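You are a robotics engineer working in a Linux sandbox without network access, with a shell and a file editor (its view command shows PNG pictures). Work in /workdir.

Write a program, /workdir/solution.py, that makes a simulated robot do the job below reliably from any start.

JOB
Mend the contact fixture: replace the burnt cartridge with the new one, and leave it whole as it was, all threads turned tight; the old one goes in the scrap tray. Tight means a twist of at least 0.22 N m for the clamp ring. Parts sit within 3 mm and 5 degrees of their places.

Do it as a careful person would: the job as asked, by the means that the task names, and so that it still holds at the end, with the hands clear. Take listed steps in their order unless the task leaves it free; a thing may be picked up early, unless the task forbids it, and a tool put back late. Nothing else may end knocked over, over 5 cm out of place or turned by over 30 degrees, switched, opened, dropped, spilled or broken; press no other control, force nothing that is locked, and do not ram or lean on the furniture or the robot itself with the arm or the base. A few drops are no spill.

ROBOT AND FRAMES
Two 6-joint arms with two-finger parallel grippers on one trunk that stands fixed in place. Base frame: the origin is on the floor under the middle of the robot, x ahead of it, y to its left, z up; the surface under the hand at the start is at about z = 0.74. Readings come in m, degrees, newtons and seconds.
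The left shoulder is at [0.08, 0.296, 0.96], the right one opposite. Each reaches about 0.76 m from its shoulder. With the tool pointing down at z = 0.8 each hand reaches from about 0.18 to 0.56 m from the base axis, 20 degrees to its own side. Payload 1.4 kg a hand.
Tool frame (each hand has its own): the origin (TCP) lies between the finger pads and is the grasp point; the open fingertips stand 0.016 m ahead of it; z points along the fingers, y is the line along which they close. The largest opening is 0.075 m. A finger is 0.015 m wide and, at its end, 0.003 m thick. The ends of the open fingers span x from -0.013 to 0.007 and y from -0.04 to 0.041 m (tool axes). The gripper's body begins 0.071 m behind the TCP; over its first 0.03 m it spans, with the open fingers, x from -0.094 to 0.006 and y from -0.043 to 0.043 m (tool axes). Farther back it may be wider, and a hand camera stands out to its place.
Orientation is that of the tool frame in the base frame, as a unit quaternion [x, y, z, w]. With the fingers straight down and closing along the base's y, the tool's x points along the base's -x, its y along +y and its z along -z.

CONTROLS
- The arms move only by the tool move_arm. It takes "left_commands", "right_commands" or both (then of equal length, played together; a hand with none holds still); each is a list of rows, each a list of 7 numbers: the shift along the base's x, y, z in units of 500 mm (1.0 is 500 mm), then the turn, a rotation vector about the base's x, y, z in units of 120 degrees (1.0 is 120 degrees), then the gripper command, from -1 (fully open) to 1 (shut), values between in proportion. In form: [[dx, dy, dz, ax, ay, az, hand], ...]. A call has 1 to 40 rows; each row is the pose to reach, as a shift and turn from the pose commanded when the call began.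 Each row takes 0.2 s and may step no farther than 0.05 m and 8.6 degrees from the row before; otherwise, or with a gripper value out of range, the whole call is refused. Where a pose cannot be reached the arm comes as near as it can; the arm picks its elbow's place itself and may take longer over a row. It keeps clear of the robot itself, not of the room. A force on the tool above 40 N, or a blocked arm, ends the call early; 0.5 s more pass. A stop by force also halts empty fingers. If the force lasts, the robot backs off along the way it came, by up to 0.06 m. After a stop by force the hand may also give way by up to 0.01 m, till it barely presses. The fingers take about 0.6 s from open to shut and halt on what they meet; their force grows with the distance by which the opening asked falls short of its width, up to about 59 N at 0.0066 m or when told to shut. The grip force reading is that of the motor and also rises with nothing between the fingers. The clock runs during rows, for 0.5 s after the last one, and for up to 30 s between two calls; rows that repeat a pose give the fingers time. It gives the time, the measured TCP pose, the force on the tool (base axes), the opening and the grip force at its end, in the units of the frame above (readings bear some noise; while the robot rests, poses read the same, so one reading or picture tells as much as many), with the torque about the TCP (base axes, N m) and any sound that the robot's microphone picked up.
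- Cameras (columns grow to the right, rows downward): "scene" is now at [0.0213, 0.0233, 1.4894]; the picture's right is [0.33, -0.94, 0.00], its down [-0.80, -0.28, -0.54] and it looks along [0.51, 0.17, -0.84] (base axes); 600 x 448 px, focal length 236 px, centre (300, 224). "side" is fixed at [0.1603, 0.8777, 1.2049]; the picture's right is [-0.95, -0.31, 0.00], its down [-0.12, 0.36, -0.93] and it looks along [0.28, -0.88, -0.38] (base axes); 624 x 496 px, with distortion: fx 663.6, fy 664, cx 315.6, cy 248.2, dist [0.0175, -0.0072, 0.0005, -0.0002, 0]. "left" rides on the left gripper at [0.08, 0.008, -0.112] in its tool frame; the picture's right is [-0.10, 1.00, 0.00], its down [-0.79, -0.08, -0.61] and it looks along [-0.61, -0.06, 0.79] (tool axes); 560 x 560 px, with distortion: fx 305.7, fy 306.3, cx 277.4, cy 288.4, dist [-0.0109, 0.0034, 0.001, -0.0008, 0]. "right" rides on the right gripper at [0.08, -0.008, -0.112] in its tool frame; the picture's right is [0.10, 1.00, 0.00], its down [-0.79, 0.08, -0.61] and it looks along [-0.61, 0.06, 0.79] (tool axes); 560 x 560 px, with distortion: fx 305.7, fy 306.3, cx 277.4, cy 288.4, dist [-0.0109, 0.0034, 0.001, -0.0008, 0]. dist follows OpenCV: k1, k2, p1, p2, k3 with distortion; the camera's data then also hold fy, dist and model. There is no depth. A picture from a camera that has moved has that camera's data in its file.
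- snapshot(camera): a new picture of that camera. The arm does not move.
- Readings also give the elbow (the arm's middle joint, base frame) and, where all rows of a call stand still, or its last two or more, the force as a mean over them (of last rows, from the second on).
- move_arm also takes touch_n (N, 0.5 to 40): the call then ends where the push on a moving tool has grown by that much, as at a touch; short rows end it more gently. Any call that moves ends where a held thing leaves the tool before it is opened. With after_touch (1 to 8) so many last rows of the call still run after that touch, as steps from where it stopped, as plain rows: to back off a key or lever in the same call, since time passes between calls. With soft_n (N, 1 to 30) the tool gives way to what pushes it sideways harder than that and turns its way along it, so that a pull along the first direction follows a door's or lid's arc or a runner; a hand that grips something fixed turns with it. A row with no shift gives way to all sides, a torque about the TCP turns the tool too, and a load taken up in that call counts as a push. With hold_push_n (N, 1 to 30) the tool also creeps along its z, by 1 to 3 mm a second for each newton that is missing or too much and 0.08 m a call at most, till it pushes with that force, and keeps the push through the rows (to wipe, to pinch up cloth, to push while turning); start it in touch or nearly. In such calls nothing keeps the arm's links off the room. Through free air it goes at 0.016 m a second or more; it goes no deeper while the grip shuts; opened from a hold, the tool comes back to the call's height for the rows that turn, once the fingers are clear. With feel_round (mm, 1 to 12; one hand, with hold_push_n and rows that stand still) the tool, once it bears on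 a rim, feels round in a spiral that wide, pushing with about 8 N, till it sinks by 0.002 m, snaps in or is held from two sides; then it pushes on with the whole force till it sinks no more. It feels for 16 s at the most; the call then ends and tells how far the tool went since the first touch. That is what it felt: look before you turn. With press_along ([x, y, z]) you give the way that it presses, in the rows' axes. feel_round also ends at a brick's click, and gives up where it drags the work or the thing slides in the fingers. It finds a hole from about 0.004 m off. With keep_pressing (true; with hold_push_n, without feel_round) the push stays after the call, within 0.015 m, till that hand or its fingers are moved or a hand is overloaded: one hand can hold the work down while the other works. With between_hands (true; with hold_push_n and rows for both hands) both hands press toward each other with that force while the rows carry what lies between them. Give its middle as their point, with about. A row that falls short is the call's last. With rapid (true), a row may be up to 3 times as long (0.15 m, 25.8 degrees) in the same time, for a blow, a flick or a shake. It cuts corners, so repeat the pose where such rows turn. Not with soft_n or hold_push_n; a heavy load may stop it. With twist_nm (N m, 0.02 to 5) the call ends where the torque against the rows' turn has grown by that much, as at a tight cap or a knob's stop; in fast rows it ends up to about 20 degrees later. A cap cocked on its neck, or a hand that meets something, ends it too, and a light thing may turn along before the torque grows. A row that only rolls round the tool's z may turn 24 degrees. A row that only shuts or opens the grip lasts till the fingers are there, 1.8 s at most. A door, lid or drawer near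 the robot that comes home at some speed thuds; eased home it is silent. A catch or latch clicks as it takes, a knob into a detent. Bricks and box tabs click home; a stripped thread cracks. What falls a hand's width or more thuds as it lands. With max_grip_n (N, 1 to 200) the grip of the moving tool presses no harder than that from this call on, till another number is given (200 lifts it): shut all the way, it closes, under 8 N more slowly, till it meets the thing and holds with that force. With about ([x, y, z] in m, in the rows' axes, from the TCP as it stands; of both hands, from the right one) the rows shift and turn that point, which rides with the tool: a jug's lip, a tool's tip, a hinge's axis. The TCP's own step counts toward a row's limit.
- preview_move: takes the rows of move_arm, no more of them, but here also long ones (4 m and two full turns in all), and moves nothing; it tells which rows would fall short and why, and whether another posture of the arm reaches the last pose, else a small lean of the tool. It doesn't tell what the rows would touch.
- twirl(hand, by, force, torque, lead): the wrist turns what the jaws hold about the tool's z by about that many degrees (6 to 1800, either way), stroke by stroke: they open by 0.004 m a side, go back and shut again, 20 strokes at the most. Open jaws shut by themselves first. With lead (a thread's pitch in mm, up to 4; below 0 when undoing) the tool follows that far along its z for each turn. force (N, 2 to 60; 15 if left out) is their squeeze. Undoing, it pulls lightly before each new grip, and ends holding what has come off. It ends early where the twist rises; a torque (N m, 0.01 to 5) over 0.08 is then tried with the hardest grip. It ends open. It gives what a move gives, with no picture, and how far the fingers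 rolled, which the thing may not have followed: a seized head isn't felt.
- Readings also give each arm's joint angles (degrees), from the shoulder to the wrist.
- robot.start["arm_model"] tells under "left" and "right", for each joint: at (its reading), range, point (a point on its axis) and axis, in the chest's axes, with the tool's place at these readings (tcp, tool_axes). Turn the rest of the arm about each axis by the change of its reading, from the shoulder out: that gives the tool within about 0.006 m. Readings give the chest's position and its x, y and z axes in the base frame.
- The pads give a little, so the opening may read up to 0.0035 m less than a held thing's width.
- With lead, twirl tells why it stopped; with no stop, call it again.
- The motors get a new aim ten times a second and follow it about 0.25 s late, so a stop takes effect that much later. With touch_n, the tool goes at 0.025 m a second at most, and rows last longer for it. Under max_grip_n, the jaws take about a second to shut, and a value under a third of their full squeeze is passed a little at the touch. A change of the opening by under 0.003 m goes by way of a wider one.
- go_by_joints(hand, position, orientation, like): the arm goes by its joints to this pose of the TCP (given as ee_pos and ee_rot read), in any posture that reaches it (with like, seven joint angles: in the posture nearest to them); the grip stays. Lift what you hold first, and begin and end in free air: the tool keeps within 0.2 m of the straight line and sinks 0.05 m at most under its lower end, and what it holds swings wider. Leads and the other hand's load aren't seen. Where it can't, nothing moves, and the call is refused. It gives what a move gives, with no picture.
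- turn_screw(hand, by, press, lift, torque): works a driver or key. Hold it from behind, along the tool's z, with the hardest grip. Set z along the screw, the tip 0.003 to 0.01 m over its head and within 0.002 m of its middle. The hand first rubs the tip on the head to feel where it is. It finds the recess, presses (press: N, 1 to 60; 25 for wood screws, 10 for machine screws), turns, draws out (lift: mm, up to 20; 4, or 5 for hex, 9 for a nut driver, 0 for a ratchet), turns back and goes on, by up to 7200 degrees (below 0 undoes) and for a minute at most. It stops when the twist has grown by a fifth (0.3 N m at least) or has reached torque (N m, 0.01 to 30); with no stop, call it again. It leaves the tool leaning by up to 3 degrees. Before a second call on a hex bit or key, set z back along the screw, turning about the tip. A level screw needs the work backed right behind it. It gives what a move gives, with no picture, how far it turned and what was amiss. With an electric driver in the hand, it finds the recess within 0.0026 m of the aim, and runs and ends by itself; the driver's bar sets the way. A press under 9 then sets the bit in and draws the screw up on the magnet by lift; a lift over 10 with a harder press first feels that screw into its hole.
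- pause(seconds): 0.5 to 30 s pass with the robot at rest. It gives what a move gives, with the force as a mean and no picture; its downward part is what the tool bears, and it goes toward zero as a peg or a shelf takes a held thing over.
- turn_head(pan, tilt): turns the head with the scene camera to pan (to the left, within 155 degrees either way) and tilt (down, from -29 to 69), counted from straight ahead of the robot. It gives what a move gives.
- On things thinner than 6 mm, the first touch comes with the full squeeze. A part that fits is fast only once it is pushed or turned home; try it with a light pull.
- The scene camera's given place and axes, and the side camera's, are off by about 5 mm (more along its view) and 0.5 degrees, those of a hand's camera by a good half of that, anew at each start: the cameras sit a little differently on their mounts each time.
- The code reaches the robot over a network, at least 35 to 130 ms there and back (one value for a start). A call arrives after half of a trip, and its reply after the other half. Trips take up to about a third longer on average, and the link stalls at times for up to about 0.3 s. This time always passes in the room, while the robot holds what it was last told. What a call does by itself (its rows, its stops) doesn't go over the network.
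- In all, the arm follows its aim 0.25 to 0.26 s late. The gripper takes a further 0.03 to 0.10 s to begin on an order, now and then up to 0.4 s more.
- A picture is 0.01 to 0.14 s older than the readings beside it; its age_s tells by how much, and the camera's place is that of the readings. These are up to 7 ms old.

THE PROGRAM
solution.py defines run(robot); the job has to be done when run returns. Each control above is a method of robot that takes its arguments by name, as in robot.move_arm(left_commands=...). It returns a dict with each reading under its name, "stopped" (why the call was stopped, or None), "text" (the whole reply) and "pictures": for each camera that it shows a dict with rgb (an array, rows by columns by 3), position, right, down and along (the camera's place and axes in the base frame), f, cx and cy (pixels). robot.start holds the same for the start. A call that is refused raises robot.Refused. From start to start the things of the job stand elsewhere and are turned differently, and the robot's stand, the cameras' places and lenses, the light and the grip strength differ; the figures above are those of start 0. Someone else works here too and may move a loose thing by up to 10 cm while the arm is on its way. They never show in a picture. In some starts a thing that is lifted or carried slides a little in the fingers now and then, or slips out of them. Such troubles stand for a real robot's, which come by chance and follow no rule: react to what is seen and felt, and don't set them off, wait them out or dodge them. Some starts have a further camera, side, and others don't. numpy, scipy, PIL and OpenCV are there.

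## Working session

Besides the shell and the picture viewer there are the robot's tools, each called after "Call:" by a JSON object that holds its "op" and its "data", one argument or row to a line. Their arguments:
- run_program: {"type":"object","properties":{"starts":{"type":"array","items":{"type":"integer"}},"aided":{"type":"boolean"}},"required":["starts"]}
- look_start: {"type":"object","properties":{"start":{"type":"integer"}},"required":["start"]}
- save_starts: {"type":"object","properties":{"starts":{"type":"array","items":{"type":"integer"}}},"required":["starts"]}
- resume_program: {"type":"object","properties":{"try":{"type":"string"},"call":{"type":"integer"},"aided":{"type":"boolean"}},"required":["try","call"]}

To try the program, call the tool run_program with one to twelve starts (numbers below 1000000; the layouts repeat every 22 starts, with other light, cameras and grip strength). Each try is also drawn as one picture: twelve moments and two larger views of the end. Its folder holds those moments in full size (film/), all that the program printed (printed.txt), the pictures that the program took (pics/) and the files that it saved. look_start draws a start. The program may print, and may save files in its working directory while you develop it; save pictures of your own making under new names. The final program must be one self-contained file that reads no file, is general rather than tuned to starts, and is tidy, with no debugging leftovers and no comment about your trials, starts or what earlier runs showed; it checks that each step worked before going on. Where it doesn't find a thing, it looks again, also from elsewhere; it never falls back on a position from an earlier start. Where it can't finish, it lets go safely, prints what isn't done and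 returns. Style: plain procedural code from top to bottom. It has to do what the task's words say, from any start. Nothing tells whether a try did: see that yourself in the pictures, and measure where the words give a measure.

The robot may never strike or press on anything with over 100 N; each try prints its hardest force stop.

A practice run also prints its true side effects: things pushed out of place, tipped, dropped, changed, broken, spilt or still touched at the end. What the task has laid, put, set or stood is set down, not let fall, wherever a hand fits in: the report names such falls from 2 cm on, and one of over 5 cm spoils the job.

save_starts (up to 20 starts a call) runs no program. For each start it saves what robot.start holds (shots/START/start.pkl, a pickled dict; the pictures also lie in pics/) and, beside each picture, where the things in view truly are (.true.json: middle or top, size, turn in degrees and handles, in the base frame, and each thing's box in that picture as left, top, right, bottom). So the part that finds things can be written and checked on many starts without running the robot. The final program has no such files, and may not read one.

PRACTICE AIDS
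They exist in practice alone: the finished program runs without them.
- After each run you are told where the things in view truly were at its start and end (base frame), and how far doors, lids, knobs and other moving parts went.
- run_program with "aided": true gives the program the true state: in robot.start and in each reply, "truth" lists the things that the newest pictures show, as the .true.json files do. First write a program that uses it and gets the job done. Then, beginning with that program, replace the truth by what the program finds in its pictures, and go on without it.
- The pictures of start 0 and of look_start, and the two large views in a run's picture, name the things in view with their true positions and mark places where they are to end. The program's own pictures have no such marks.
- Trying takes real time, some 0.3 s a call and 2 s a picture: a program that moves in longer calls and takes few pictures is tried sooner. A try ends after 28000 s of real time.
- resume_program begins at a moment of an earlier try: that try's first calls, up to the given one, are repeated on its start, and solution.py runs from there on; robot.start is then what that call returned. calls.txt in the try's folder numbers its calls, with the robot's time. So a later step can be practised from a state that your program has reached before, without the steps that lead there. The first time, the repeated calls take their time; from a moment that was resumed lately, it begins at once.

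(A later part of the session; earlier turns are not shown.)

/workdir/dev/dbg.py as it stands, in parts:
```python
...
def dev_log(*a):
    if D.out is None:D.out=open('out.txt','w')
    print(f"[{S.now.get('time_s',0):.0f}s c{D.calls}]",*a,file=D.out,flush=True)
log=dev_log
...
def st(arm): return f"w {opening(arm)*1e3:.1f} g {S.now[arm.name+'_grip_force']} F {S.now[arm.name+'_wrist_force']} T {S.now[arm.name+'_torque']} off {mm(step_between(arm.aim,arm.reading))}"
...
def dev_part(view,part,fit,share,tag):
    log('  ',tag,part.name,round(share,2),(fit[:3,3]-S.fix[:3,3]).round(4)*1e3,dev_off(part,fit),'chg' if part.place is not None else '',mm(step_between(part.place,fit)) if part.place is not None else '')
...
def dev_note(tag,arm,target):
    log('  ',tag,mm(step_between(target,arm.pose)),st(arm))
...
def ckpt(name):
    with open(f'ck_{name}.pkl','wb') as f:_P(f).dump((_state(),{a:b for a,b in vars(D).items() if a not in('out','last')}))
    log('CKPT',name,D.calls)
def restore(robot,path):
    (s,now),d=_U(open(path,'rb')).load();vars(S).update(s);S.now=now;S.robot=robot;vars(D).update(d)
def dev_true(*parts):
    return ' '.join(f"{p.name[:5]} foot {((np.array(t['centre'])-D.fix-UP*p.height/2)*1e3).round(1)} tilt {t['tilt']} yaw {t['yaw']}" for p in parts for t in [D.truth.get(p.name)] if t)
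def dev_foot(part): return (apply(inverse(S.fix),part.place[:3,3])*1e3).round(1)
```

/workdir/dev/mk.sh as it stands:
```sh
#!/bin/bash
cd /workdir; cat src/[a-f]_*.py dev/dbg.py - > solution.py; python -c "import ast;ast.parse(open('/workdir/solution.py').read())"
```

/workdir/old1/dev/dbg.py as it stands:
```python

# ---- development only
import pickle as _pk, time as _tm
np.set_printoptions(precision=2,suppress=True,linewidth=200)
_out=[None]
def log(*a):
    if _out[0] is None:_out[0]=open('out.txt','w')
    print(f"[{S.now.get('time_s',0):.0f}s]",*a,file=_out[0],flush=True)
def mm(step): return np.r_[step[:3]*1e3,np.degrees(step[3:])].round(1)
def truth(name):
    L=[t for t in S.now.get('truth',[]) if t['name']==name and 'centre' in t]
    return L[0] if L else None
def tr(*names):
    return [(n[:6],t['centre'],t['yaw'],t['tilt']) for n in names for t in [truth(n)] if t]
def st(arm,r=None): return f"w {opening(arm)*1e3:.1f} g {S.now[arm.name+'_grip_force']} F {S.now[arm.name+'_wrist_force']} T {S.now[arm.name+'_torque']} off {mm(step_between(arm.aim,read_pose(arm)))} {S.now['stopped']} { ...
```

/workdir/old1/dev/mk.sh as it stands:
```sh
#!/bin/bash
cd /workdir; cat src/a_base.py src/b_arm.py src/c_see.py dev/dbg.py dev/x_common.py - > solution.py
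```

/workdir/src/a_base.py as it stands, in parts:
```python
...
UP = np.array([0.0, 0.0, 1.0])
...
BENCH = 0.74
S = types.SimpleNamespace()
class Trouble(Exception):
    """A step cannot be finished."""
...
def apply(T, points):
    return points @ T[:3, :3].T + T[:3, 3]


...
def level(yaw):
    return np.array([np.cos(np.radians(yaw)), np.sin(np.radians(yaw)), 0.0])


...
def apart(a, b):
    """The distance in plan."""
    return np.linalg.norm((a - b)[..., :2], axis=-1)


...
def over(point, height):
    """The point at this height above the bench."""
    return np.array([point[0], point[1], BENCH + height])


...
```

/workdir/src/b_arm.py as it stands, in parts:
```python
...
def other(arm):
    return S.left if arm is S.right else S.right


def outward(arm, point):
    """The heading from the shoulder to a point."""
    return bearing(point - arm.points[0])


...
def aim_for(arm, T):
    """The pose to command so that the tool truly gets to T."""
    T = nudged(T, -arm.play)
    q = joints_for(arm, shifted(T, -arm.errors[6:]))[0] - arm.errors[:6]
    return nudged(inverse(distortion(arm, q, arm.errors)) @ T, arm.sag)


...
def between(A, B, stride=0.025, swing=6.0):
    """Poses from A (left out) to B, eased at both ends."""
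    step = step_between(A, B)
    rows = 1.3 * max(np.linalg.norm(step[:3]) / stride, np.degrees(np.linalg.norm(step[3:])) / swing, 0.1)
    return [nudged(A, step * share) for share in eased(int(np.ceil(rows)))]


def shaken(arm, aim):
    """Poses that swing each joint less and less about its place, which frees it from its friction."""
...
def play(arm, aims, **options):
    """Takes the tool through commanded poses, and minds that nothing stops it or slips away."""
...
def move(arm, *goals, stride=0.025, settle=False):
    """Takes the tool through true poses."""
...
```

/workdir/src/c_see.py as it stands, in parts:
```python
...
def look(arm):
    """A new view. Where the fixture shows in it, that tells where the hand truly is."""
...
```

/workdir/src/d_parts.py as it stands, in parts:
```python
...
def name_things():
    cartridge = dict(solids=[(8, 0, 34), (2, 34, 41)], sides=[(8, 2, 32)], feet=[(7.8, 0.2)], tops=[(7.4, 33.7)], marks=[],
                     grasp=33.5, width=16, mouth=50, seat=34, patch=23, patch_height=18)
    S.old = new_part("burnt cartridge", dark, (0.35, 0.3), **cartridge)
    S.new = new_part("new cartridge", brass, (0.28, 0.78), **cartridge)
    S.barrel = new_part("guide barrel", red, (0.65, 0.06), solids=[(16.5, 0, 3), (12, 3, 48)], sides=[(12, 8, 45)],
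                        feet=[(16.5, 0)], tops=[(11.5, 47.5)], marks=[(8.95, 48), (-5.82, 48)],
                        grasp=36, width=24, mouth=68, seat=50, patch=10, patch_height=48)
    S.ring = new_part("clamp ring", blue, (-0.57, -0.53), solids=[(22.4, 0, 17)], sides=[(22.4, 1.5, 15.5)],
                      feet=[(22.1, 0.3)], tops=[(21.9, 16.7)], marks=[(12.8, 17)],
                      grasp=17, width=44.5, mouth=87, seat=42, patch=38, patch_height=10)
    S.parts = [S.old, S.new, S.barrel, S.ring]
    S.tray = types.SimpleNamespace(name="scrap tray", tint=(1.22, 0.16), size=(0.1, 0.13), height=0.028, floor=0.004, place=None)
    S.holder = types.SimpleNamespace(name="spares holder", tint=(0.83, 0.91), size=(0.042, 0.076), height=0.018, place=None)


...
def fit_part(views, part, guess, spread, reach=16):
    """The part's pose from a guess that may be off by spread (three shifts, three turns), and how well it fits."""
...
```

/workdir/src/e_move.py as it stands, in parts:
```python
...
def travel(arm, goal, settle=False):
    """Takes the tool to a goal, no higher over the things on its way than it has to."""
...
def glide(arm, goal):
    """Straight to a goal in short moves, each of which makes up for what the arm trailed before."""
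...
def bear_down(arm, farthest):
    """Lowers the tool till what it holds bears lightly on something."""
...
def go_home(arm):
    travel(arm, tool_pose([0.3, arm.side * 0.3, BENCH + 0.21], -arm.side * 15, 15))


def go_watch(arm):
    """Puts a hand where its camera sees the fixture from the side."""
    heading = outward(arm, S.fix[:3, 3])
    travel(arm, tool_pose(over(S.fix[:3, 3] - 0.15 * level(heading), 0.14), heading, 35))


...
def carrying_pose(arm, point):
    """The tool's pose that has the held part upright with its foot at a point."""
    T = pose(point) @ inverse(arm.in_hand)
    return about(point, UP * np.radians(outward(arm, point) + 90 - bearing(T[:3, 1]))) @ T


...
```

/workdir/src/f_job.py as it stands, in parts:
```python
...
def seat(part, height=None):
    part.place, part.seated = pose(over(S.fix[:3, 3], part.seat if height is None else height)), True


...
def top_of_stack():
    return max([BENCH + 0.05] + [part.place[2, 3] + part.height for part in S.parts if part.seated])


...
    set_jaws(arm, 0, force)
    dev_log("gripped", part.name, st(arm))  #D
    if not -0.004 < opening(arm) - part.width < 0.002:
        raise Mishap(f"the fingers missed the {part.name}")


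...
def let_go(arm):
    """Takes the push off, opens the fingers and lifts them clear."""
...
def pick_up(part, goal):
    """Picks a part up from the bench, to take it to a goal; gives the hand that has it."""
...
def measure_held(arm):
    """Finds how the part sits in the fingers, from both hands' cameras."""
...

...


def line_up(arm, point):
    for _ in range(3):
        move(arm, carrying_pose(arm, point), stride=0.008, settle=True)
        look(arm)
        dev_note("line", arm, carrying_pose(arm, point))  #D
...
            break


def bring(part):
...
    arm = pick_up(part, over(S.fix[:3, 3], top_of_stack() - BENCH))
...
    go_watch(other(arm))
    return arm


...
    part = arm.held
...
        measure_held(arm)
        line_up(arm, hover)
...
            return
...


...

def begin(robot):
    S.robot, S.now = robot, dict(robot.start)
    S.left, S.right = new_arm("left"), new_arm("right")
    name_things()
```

```bash
cd /workdir; cut -c1-420 runs/014_start2/out.txt | grep -v -e glide -e '] look' 
```

```text
[482s c284] == off 0 0 hover [-0.1 -0.7 73. ]
[484s c285]    plain [ 1.1  0.3 64. ] w 23.7 g 21.6 F [-0.1, 0.4, -0.1] T [-0.02, 0.04, 0.0] off [-1.4 -2.3 -1.  -0.4  0.5 -0.1]
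[487s c287]    after [-0.3 -0.2 58.5] guide foot [-1.  1. 58.] tilt 0 yaw -90.0 new c foot [ 0.   0.  34.5] tilt 1 yaw -158.0 w 23.7 g 21.0 F [1.1, 1.6, -1.8] T [-0.03, -0.01, 0.01] off [-2.5 -2.5 -6.3 -0.7  0.8 -0.2]
[497s c292] == off 0 0 hover [ 0.2  1.  72.1]
[498s c293]    plain [ 0.1 -0.3 62.2] w 23.7 g 21.6 F [0.1, 0.0, -0.4] T [-0.02, 0.02, 0.03] off [-2.  -2.4 -2.3 -0.3  0.5  0.1]
[501s c295]    after [-0.5 -0.2 60. ] guide foot [-1.  1. 60.] tilt 1 yaw -90.0 new c foot [ 0.   0.  34.5] tilt 1 yaw -157.0 w 23.7 g 21.7 F [-0.3, -0.3, -0.6] T [-0.01, -0.04, -0.03] off [-2.3 -2.2 -4.7 -0.6  0.6 -0.2]
[510s c299] == off 1 0 hover [-0.4 -1.  69.6]
[511s c300]    plain [ 0.9  0.4 64.9] w 23.7 g 21.1 F [-0.1, 0.2, -2.1] T [0.0, 0.03, -0.01] off [-2.9 -3.7 -2.4 -0.4  0.8  0.1]
[514s c302]    after [ 1.3  0.5 62.6] guide foot [ 1.  1. 60.] tilt 1 yaw -91.0 new c foot [ 1.   1.  34.5] tilt 4 yaw -158.0 w 23.7 g 20.9 F [0.7, 0.1, -1.5] T [-0.06, 0.04, -0.03] off [-2.3 -3.2 -4.5 -0.9  1.  -0.2]
[523s c306] == off -1 0 hover [-0.5  0.5 75.3]
[524s c307]    plain [ 1.7  1.7 70.4] w 23.7 g 21.3 F [2.7, 2.6, 3.2] T [-0.12, 0.11, 0.02] off [-0.2 -0.5  5.8 -0.1  0.3  0.1]
[527s c309]    after [ 4.7  3.4 71. ] guide foot [ 4.  4. 69.] tilt 3 yaw -91.0 new c foot [ 0.   0.  33.5] tilt 0 yaw -158.0 w 23.7 g 20.6 F [-2.8, -1.0, 1.1] T [-0.02, -0.03, -0.01] off [ 2.2 -0.1  5.6  0.5 -0.6  0. ]
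[535s c312] == off 0 1 hover [ 1.   1.7 74.7]
[537s c313]    plain [ 0.2  0.7 61.9] w 23.7 g 21.7 F [3.5, 2.7, -1.4] T [-0.04, 0.08, -0.02] off [-1.2 -2.4 -2.  -0.3  0.6  0. ]
[540s c315]    after [-0.5 -0.7 58.4] guide foot [-1.  0. 56.] tilt 1 yaw -91.0 new c foot [ 0.   0.  33.5] tilt 0 yaw -158.0 w 23.7 g 21.0 F [1.1, 0.5, -1.6] T [-0.01, 0.0, -0.03] off [-2.  -2.5 -5.  -0.6  0.8 -0.1]
[549s c320] == off 0 -1 hover [ 0.3 -1.5 71.5]
[551s c321]    plain [ 0.4 -1.  63.8] w 23.7 g 21.3 F [0.0, -0.1, -0.6] T [0.01, 0.02, -0.01] off [-2.5 -3.1 -2.9 -0.5  0.7  0.1]
[554s c323]    after [-0.4 -0.8 60.5] guide foot [-1.  0. 55.] tilt 2 yaw -92.0 new c foot [ 0.   0.  33.5] tilt 0 yaw -159.0 w 23.7 g 21.4 F [-1.4, -0.7, -1.2] T [0.0, 0.0, 0.01] off [-3.  -3.  -6.2 -0.7  0.9  0.1]
[562s c327] == off 2 0 hover [ 2.   1.5 74.2]
[564s c328]    plain [ 3.7  1.9 73.2] w 23.7 g 21.6 F [3.4, 3.0, 5.0] T [-0.11, 0.13, -0.01] off [-0.6 -2.2  8.1  0.1  0.2 -0.1]
[567s c330]    after [ 5.2  4.5 73.4] guide foot [ 4.  5. 68.] tilt 2 yaw -92.0 new c foot [ 0.   0.  33.5] tilt 0 yaw -159.0 w 23.7 g 21.0 F [-0.5, -0.3, 2.3] T [-0.06, 0.07, 0.01] off [ 0.5 -0.2  7.9  0.2 -0.4 -0. ]
[574s c333] == off -2 0 hover [-2.   0.  74.1]
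[576s c334]    plain [-0.3 -0.9 63.7] w 23.7 g 21.2 F [2.2, 1.4, -0.7] T [-0.05, 0.03, 0.0] off [-1.1 -2.2 -0.4  0.   0.4 -0.2]
[579s c336]    after [-0.6 -1.  58.9] guide foot [-1.  0. 54.] tilt 0 yaw -92.0 new c foot [ 0.   0.  34.5] tilt 0 yaw -160.0 w 23.7 g 21.4 F [0.8, -0.1, -0.2] T [-0.02, 0.01, 0.03] off [-1.4 -1.2 -4.7 -0.4  0.7 -0. ]
[588s c341] == off 0 2 hover [-2.   2.2 73.3]
[590s c342]    plain [ 0.3  0.8 72.3] w 23.7 g 21.2 F [-2.7, -2.5, 4.8] T [-0.1, -0.01, -0.01] off [-1.  -3.5  7.4 -0.4  0.5 -0.1]
[593s c344]    after [-0.1  0.8 59.7] guide foot [-1.  1. 55.] tilt 1 yaw -92.0 new c foot [ 0.   1.  34.5] tilt 2 yaw -159.0 w 23.7 g 21.2 F [-2.9, -1.5, -1.7] T [0.04, -0.06, 0.02] off [-1.2 -3.3 -5.  -0.9  0.6 -0.1]
[602s c348] == off 0 -2 hover [ 1.  -2.1 71.5]
[603s c349]    plain [ 0.9  0.4 64.2] w 23.7 g 21.4 F [-0.9, -0.9, 0.4] T [-0.04, 0.02, 0.05] off [-2.5 -1.2 -1.4 -0.8  0.7  0.2]
[606s c351]    after [-0.2 -0.9 57.3] guide foot [-1.  0. 52.] tilt 0 yaw -92.0 new c foot [ 0.   0.  34.5] tilt 0 yaw -159.0 w 23.7 g 21.1 F [-3.7, -2.2, -1.2] T [0.05, -0.06, 0.05] off [-2.8 -3.5 -8.5 -0.7  1.1  0.1]
[610s c356]    held guide barrel 1.0 [-1.2 -1.7 65.6] err [-1.4 -2.  -1.4] tilt 0.9/0 chg [-0.5 -0.4 -4.   0.9 -1.3 -0. ]
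[616s c358] == off 3 0 hover [ 3.4  1.8 75.6]
[618s c359]    plain [-0.1 -0.6 67. ] w 23.7 g 21.2 F [0.6, 1.0, -1.1] T [-0.03, 0.05, 0.03] off [-4.2 -4.1 -4.4 -0.8  1.3 -0.2]
[636s c360] 237 | right_grip_force: 21.5 | right_joint angles: [35.9, 51.0, 0.0, 64.3, 43.6, 90.1, 0.5] | right_elbow: [0.243, -0.168, 1.1261] | right joints allow a turn about the tool's z of: [120.0, -120.0] | the right tool went since the first touch: [-0.0001, -0.0004, -0.0002] | chest position: [-0.0002, 0.0001, 0.96] | chest axes: [[1.0, 0.0, 0.0001], [0.0, 1.0, 0.0], [-0.0001, 0.0, 1.0]] | head pan, tilt: [21.
[636s c361]    after [ 0.9 -0.2 53.6] guide foot [ 1.  1. 50.] tilt 1 yaw -91.0 new c foot [ 1.   1.  34.5] tilt 3 yaw -158.0 w 23.7 g 21.5 F [1.7, 0.9, 3.7] T [-0.02, 0.07, 0.06] off [ 0.6 -1.3  0.1 -0.1 -0.  -0.1]
[646s c366] == off -3 0 hover [-0.8 -1.1 61.3]
[647s c367]    plain [-1.  -0.3 59.6] w 23.7 g 21.2 F [2.8, 2.3, -0.9] T [-0.05, 0.05, -0.01] off [  2.1   0.7 -17.3  -0.2   0.1  -0.5]
[665s c368] h: 0.0237 | right_grip_force: 21.1 | right_joint angles: [36.1, 48.7, 0.0, 69.1, 39.3, 91.1, 1.9] | right_elbow: [0.2361, -0.1711, 1.1342] | right joints allow a turn about the tool's z of: [120.0, -120.0] | the right tool went since the first touch: [0.0, -0.0003, 0.0] | chest position: [-0.0002, 0.0001, 0.96] | chest axes: [[1.0, 0.0, 0.0001], [0.0, 1.0, 0.0], [-0.0001, 0.0, 1.0]] | head pan, tilt: [21.
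[665s c369]    after [ 0.9 -0.4 53.7] guide foot [ 1.  1. 50.] tilt 1 yaw -93.0 new c foot [ 1.   0.  34.5] tilt 1 yaw -158.0 w 23.7 g 21.1 F [-1.6, -1.3, 5.6] T [-0.07, 0.14, 0.05] off [-0.2  0.  -0.  -0.1  0.1 -0. ]
[675s c374] == off 0 3 hover [-1.5  0.7 63.7]
[676s c375]    plain [-1.5  0.8 61.8] w 23.7 g 21.6 F [0.2, -2.4, -1.7] T [-0.03, -0.04, 0.01] off [  1.2  -3.9 -16.   -1.2   0.3   0.6]
[694s c376] 237 | right_grip_force: 21.2 | right_joint angles: [36.4, 49.3, 0.0, 67.8, 40.5, 90.7, 0.5] | right_elbow: [0.2369, -0.1689, 1.132] | right joints allow a turn about the tool's z of: [120.0, -120.0] | the right tool went since the first touch: [0.0001, -0.0006, -0.0003] | chest position: [-0.0002, 0.0001, 0.96] | chest axes: [[1.0, 0.0, 0.0001], [0.0, 1.0, 0.0], [-0.0001, 0.0, 1.0]] | head pan, tilt: [21.
[694s c377]    after [ 0.1  0.2 53.7] guide foot [ 0.  1. 50.] tilt 1 yaw -91.0 new c foot [ 0.   1.  34.5] tilt 1 yaw -158.0 w 23.7 g 21.2 F [-3.3, -3.3, 4.2] T [0.02, 0.08, 0.01] off [-0.2  0.   0.1  0.  -0.  -0. ]
[698s c382]    held guide barrel 0.98 [-1.5  0.9 65.7] err [ 0.7 -0.9  0.7] tilt 1.0/2 chg [ 0.4  0.3 -3.  -0.3  0.6 -0. ]
```

```bash
cd /workdir
python - <<'E'
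s=open('src/d_parts.py').read()
s=s.replace('grasp=33.5, width=16, seat=34,','grasp=33.5, width=16, mouth=50, seat=34,').replace('grasp=36, width=24, seat=50,','grasp=36, width=24, mouth=68, seat=50,').replace('grasp=17, width=44.5, seat=42,','grasp=17, width=44.5, mouth=87, seat=42,')
s=s.replace('solids=[(8, 0, 35), (2, 35, 41)], sides=[(8, 2, 33)], feet=[(7.8, 0.2)], tops=[(7.5, 34.5)]','solids=[(8, 0, 34), (2, 34, 41)], sides=[(8, 2, 32)], feet=[(7.8, 0.2)], tops=[(7.4, 33.7)]')
open('src/d_parts.py','w').write(s)
s=open('src/f_job.py').read()
s=s.replace('def grip(arm, part, force=25):','def grip(arm, part, force=45):')
i=s.index('def line_up');j=s.index('def begin')
s=s[:i]+'''def foot(part):
    """How high a part's foot is above the bench."""
    return part.place[2, 3] - BENCH


def line_up(arm, point):
    for _ in range(3):
        move(arm, carrying_pose(arm, point), stride=0.008, settle=True)
        look(arm)
        dev_note("line", arm, carrying_pose(arm, point))  #D
        if apart(arm.held.place[:3, 3], point) < 0.0011:
            break


def bring(part):
    """Fetches a part and holds it over the fixture, with the other hand watching."""
    arm = pick_up(part, over(S.fix[:3, 3], top_of_stack() - BENCH))
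    travel(arm, carrying_pose(arm, over(S.fix[:3, 3], top_of_stack() - BENCH + 0.012)), settle=True)
    go_watch(other(arm))
    return arm


def enter(arm, centre):
    """Lowers the held part till it has passed the rim that it must get over or into."""
    part = arm.held
    hover = over(centre, part.mouth + 0.005)
    for _ in range(10):
        measure_held(arm)
        line_up(arm, hover)
        move(arm, carrying_pose(arm, over(centre - 0.0006 * level(outward(arm, centre)), part.mouth - 0.009)), stride=0.004)
        dev_log("  entered?", dev_foot(part), st(arm))  #D
        if foot(part) > part.mouth - 0.003:
            play(arm, shaken(arm, arm.aim))
            dev_log("  shaken", dev_foot(part), st(arm))  #D
        if foot(part) < part.mouth - 0.003:
            return
        glide(arm, carrying_pose(arm, hover))
    raise Trouble(f"the {part.name} does not go on")


def check_seated(part):
    """Looks from both hands whether a part stands in its place on the fixture."""
    seat(part)
    views = [look(S.left), look(S.right)]
    fit, share = fit_part(views, part, part.place, [0.002, 0.002, 0.004, 0.03, 0.03, 0.03])
    dev_part(views, part, fit, share, "seated")  #D
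    if share > 0.5:
        part.place = fit


def put_on(part, centre):
    arm = bring(part)
    enter(arm, centre)
    glide(arm, carrying_pose(arm, over(S.fix[:3, 3], part.seat + 0.004)))
    bear_down(arm, 0.015)
    dev_log("  down", dev_foot(part), st(arm))  #D
    let_go(arm)
    check_seated(part)


'''+s[j:]
open('src/f_job.py','w').write(s)
E
dev/mk.sh <<'E'
def trial(arm,part,c,offs):
    h=outward(arm,c);hover=part.mouth+.005
    for r,t in offs:
        p=c+level(h)*r/1e3+level(h+90)*t/1e3
        move(arm,carrying_pose(arm,over(p,hover)),settle=True);move(arm,carrying_pose(arm,over(p,hover)),settle=True)
        A=aim_for(arm,carrying_pose(arm,over(p,part.mouth-.009)))
        log('== off',r,t,'hover',dev_foot(part))
        play(arm,between(arm.aim,A,.004));log('   plain',dev_foot(part),st(arm))
        play(arm,shaken(arm,A))
        look(arm);log('   after',dev_foot(part),dev_true(part,S.barrel),st(arm))
        glide(arm,carrying_pose(arm,over(c,hover)))
def run(robot):
    restore(robot,'/workdir/runs/013_start2/ck_barrel.pkl');arm=S.right;c=S.fix[:3,3]
    S.new.mouth,S.barrel.mouth,S.ring.mouth=.05,.068,.087
    try:
        part=S.barrel
        enter(arm,c);glide(arm, carrying_pose(arm, over(S.fix[:3, 3], part.seat + 0.004)))
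        bear_down(arm, 0.015);dev_log("  down", dev_foot(part), st(arm));let_go(arm);check_seated(part);ckpt('barrelon')
        arm=bring(S.ring);measure_held(arm);ckpt('ring')
        c=apply(S.barrel.place,UP*.048)
        trial(arm,S.ring,c,[(0,0),(0,0),(1,0),(-1,0),(0,1),(0,-1),(2,0),(-2,0),(0,2),(0,-2)])
        enter(arm,c);glide(arm, carrying_pose(arm, over(S.fix[:3, 3], .056)));bear_down(arm, 0.015)
        measure_held(arm);log('== rest',dev_foot(S.ring),dev_true(S.ring,S.barrel),st(arm));go_home(other(arm));ckpt('rest')
    except Trouble as e:
        log('TROUBLE',e);print(e)
E
```

```text
(no output)
```

Call:
{"op": "resume_program", "data": {
  "try": "runs/013_start2",
  "call": 282,
  "aided": true
}}

```text
start 2: the program ran to its end; ended at 681 s after 125 calls; force stops 0; side effects: contact ring is still touched; picture: runs/015_start2/film.png
truly, at the start (base frame, m): new cartridge middle [0.388, -0.041, 0.76], turned -151.0 degrees; guide barrel middle [0.48, 0.0, 0.814], turned -90.0 degrees; clamp ring middle [0.48, 0.0, 0.79], turned -90.0 degrees; scrap tray top [0.49, 0.2, 0.744], turned -90.0 degrees; scrap tray middle [0.49, 0.2, 0.754], turned -90.0 degrees; spares holder middle [0.49, -0.18, 0.749], turned -90.0 degrees
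truly, at the end (base frame, m): new cartridge middle [0.48, 0.0, 0.794], turned -160.0 degrees; guide barrel middle [0.48, 0.0, 0.814], turned -93.0 degrees; clamp ring middle [0.48, 0.0, 0.795], turned -148.0 degrees; burnt cartridge middle [0.502, 0.198, 0.764], turned -68.0 degrees; scrap tray top [0.49, 0.2, 0.744], turned -90.0 degrees; spares holder middle [0.49, -0.18, 0.749], turned -90.0 degrees; scrap tray middle [0.49, 0.2, 0.754], turned -90.0 degrees; leaflet middle [0.855, -0.013, 0.873], turned -88.0 degrees
```

```bash
cd /workdir; cut -c1-220 runs/015_start2/out.txt | grep -v -e glide -e '] look' 
```

```text
[476s c284]    held guide barrel 0.89 [ 0.9 -1.3 81.9] err [ 0.9 -1.1 -0.1] tilt 0.3/1 chg [-0.1 -0.   0.  -0.  -0.   0. ]
[480s c286]    line [-0.4 -0.4 -1.2 -0.3  0.3 -0. ] w 23.7 g 21.3 F [3.0, 1.9, 0.0] T [-0.05, 0.04, 0.01] off [-2.4 -2.8 -6.9 -0.8  1.  -0. ]
[482s c287]   entered? [ 0.  -0.1 63.2] w 23.7 g 21.0 F [-0.3, 0.4, -1.1] T [0.0, 0.03, 0.0] off [-1.8 -2.2 -1.8 -0.6  0.6 -0.1]
[489s c294]   down [ 1.2  0.7 48.9] w 23.7 g 21.2 F [-1.3, -0.9, 5.2] T [0.04, 0.03, 0.02] off [-1.4 -2.1 10.6 -0.4  0.5 -0.1]
[494s c299]    seated guide barrel 0.73 [ 0.8  0.3 49.9] err [ 0.8 -0.7 -0.1] tilt 0.2/0 chg [ 0.8  0.3 -0.1  0.2 -0.1  0. ]
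[494s c299] CKPT barrelon 299
[494s c299] grip clamp ring right 0 22
[502s c303]    spot clamp ring 0.73 [-86.   62.5   0.4] err [-0.9 -0.3 -0.1] tilt 0.1/0 chg [ 0.  -0.1 -0.1 -0.1  0.1  0. ]
[506s c306]    spot clamp ring 0.73 [-87.7  63.1   0.8] err [-2.7  0.3  0.3] tilt 0.2/0 chg [-1.8  0.6  0.4 -0.1  0.2 -0. ]
[506s c306]    reach [ 2.4 -0.5 -0.5  0.1  0.2 -0. ] w 72.6 g 0.1 F [-0.7, 0.1, 0.5] T [0.0, 0.03, 0.03] off [ 0.6  0.1 -0.1  0.1  0.2 -0. ]
[510s c308]    spot clamp ring 0.75 [-88.4  64.3   1.1] err [-3.3  1.5  0.6] tilt 0.3/0 chg [-0.6  1.2  0.4 -0.1  0.2 -0. ]
[510s c308]    reach [ 1.  -0.2  0.9  0.  -0.2  0.2] w 72.6 g 0.0 F [0.2, 0.7, -0.7] T [0.0, 0.01, 0.01] off [ 0.7  1.2  1.3  0.2 -0.1  0.1]
[512s c309] gripped clamp ring w 44.5 g 38.7 F [1.4, 0.6, 1.5] T [0.01, 0.05, 0.03] off [ 0.8  0.3  0.6  0.3 -0.1  0. ]
[523s c314]    held clamp ring 0.92 [ -1.4  -0.3 107.4] err [-0.4 -0.4 -0.1] tilt 0.2/0 chg [ 1.   0.9 -0.5  0.3 -0.5 -0. ]
[523s c314] CKPT ring 314
[530s c316] == off 0 0 hover [ 0.7  1.4 92.5]
[531s c317]    plain [-0.   0.2 80.1] w 44.3 g 39.2 F [2.6, 1.9, -0.4] T [-0.01, 0.02, 0.0] off [-1.5 -0.5  1.6 -0.3  0.   0.1]
[534s c319]    after [ 0.9 -0.2 79.8] clamp foot [ 1.   1.  79.5] tilt 1 yaw -148.0 guide foot [ 1.  0. 50.] tilt 0 yaw -91.0 w 44.3 g 38.8 F [0.5, 0.2, -0.1] T [-0.01, 0.0, 0.01] off [-0.4 -0.7  1.  -0.   0.3 -0. ]
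[543s c323] == off 0 0 hover [-0.6 -0.1 89.9]
[544s c324]    plain [ 0.9 -0.4 84. ] w 44.3 g 39.1 F [0.1, -0.2, 0.7] T [0.01, 0.04, 0.01] off [-0.1 -1.   5.1  0.2  0.  -0.1]
[547s c326]    after [ 0.6  0.3 78.2] clamp foot [ 1.   1.  77.5] tilt 0 yaw -148.0 guide foot [ 0.  1. 50.] tilt 0 yaw -92.0 w 44.3 g 39.1 F [1.3, 0.7, -1.8] T [0.0, 0.03, 0.02] off [ 0.1 -0.7 -0.7 -0.2  0.4  0. ]
[556s c330] == off 1 0 hover [ 0.6 -0.4 88.6]
[557s c331]    plain [ 2.1  2.3 85.8] w 44.3 g 38.6 F [-3.4, -1.8, 1.3] T [0.03, -0.01, 0.0] off [-0.5 -0.3  5.3 -0.   0.1  0.3]
[560s c333]    after [ 5.4  2.6 86.4] clamp foot [ 5.   3.  86.5] tilt 1 yaw -148.0 guide foot [ 0.  1. 50.] tilt 0 yaw -91.0 w 44.3 g 39.4 F [0.9, 0.8, 3.1] T [-0.01, 0.03, 0.02] off [ 2.   0.4  5.7  0.3 -0.5 -0.1]
[568s c337] == off -1 0 hover [-0.4  2.  93.4]
[570s c338]    plain [ 1.4 -0.9 82.5] w 44.3 g 39.1 F [0.0, 0.5, 0.3] T [-0.02, -0.01, -0.02] off [ 0.3 -0.3  3.8 -0.1 -0.1  0.1]
[573s c340]    after [ 0.  -1.4 77.1] clamp foot [ 0.   0.  76.5] tilt 0 yaw -148.0 guide foot [ 0.  0. 50.] tilt 0 yaw -92.0 w 44.3 g 39.3 F [0.9, 1.1, -0.4] T [0.03, -0.01, 0.02] off [-0.7 -0.7 -1.3 -0.3  0.3  0.1]
[582s c345] == off 0 1 hover [ 0.3 -0.4 88.9]
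[584s c346]    plain [ 1.6 -0.3 84.7] w 44.3 g 38.5 F [1.4, 0.3, 0.6] T [-0.05, 0.03, 0.02] off [ 0.7 -2.6  4.1 -0.1 -0.1 -0.1]
[587s c348]    after [ 0.3  0.8 79. ] clamp foot [ 0.   2.  78.5] tilt 0 yaw -148.0 guide foot [ 0.  1. 50.] tilt 0 yaw -91.0 w 44.3 g 38.8 F [1.2, 1.4, -0.6] T [0.0, 0.01, 0.0] off [-1.1 -0.8 -1.6 -0.3  0.3 -0.1]
[595s c352] == off 0 -1 hover [ 0.5 -1.  90.1]
[597s c353]    plain [ 1.1 -0.8 82.5] w 44.3 g 39.2 F [-0.4, -0.5, -0.2] T [0.01, 0.02, -0.02] off [-0.8 -0.5  2.8  0.2  0.2  0. ]
[600s c355]    after [ 0.8 -0.1 79.5] clamp foot [ 1.   1.  79.5] tilt 0 yaw -148.0 guide foot [ 0.  0. 50.] tilt 0 yaw -92.0 w 44.3 g 39.3 F [-0.3, 0.4, 0.7] T [0.02, 0.03, 0.0] off [-0.3 -0.4 -0.2 -0.3  0.3  0.1]
[608s c359] == off 2 0 hover [ 2.3  0.  91.3]
[610s c360]    plain [ 3.8  2.2 85.7] w 44.3 g 38.6 F [0.5, -0.2, 3.8] T [-0.01, 0.1, 0.06] off [ 0.9  0.4  7.   0.2 -0.3  0. ]
[613s c362]    after [ 5.6  2.9 86.4] clamp foot [ 5.   4.  86.5] tilt 1 yaw -148.0 guide foot [ 1.  1. 50.] tilt 0 yaw -92.0 w 44.3 g 38.8 F [1.4, 0.1, 2.8] T [-0.06, 0.07, 0.02] off [ 2.1  1.3  7.5  0.3 -0.5  0.1]
[622s c366] == off -2 0 hover [-1.4  1.  93. ]
[623s c367]    plain [ 0.4 -1.5 82. ] w 44.3 g 39.0 F [-0.5, -0.8, 0.6] T [-0.03, 0.03, 0.02] off [ 0.7  0.4  5.4  0.2 -0.1 -0.2]
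[626s c369]    after [-0.5 -1.3 76.3] clamp foot [ 0.   0.  75.5] tilt 0 yaw -148.0 guide foot [-1.  0. 50.] tilt 0 yaw -93.0 w 44.3 g 39.0 F [1.2, 1.1, 0.3] T [0.01, 0.0, 0.02] off [ 0.5  0.5 -0.1  0.   0.  -0. ]
[635s c374] == off 0 2 hover [-1.5  1.2 90.4]
[637s c375]    plain [ 0.4  2.2 86. ] w 44.3 g 38.8 F [-0.5, 0.8, 4.1] T [-0.1, 0.07, -0.04] off [-0.1 -0.4  7.9  0.1 -0.   0.1]
[640s c377]    after [ 3.4  4.  86.4] clamp foot [ 3.   5.  86.5] tilt 1 yaw -148.0 guide foot [ 0.  0. 50.] tilt 0 yaw -93.0 w 44.3 g 39.1 F [3.2, 3.2, 0.9] T [-0.09, 0.06, -0.01] off [ 2.7  0.8  8.3  0.5 -0.7  0.1]
[649s c381] == off 0 -2 hover [ 2.7 -0.1 93.3]
[650s c382]    plain [ 1.1 -0.9 80.5] w 44.3 g 39.0 F [0.1, 0.8, -0.5] T [-0.02, 0.05, -0.01] off [-0.8  0.3  2.2  0.3  0.1 -0.2]
[653s c384]    after [ 0.9 -1.  76.7] clamp foot [ 1.   0.  76.5] tilt 0 yaw -148.0 guide foot [ 1.  0. 50.] tilt 0 yaw -93.0 w 44.3 g 39.0 F [1.0, 0.2, 0.3] T [0.02, 0.04, -0.02] off [-0.7  0.5 -1.7 -0.1  0.3  0. ]
[656s c389]    held clamp ring 0.96 [ 1.3 -1.1 89.8] err [ 0.3 -1.   0.3] tilt 0.5/1 chg [ 0.3  0.2 -0.3 -0.2 -0.5  0. ]
[660s c391]    line [-0.5  1.1 -0.5 -0.1  0.   0.5] w 44.3 g 39.0 F [4.2, 3.1, 0.4] T [-0.03, 0.04, -0.02] off [-0.2  0.3 -0.8 -0.1  0.2  0.2]
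[663s c393]    line [ 0.1 -1.2 -0.3 -0.2  0.2 -0.2] w 44.3 g 39.6 F [1.5, 0.6, 0.4] T [0.0, 0.04, -0.01] off [ 0.4 -0.5 -0.7 -0.2  0.4 -0.1]
[667s c395]    line [-2.2 -0.4 -4.9 -0.2  0.4  0.1] w 44.3 g 38.6 F [0.7, 0.6, -0.4] T [0.0, 0.01, -0.02] off [-1.3 -1.1 -4.6 -0.3  0.6  0. ]
[668s c396]   entered? [ 1.  -0.6 84. ] w 44.3 g 39.6 F [-0.7, -0.8, 0.5] T [-0.03, 0.03, 0.01] off [ 0.3 -1.4  3.5 -0.1  0.4  0.1]
[677s c406]    held clamp ring 0.98 [ 0.2 -0.3 46.3] err [ 0.2 -0.3 -0.2] tilt 0.1/0 chg [-0.3 -0.3  0.2  0.2  0.1  0. ]
[677s c406] == rest [ 0.2 -0.3 46.3] clamp foot [ 0.   0.  46.5] tilt 0 yaw -148.0 guide foot [ 0.  0. 50.] tilt 0 yaw -93.0 w 44.3 g 38.8 F [-0.5, -0.8, 3.4] T [0.14, 0.0, 0.02] off [-0.1 -0.5  8.  -0.2 -0.1  0. ]
[681s c407] CKPT rest 407
```

```bash
cd /workdir && ls && wc -l src/* dev/* && cat dev/mk.sh
```

```text
dev
old1
pics
runs
shots
solution.py
src
start0
v
  128 src/a_base.py
  172 src/b_arm.py
  228 src/c_see.py
  164 src/d_parts.py
  114 src/e_move.py
  334 src/f_job.py
   57 dev/dbg.py
   11 dev/dims.py
   68 dev/ffit.py
   28 dev/fitall.py
   33 dev/kfit.py
   33 dev/kin.py
    7 dev/ks.py
   28 dev/lib0.py
    2 dev/mk.sh
   20 dev/off.py
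   16 dev/sheet.py
   77 dev/vis0.py
   41 dev/x_common.py
 1561 total
#!/bin/bash
cd /workdir; cat src/[a-f]_*.py dev/dbg.py - > solution.py; python -c "import ast;ast.parse(open('/workdir/solution.py').read())"
```

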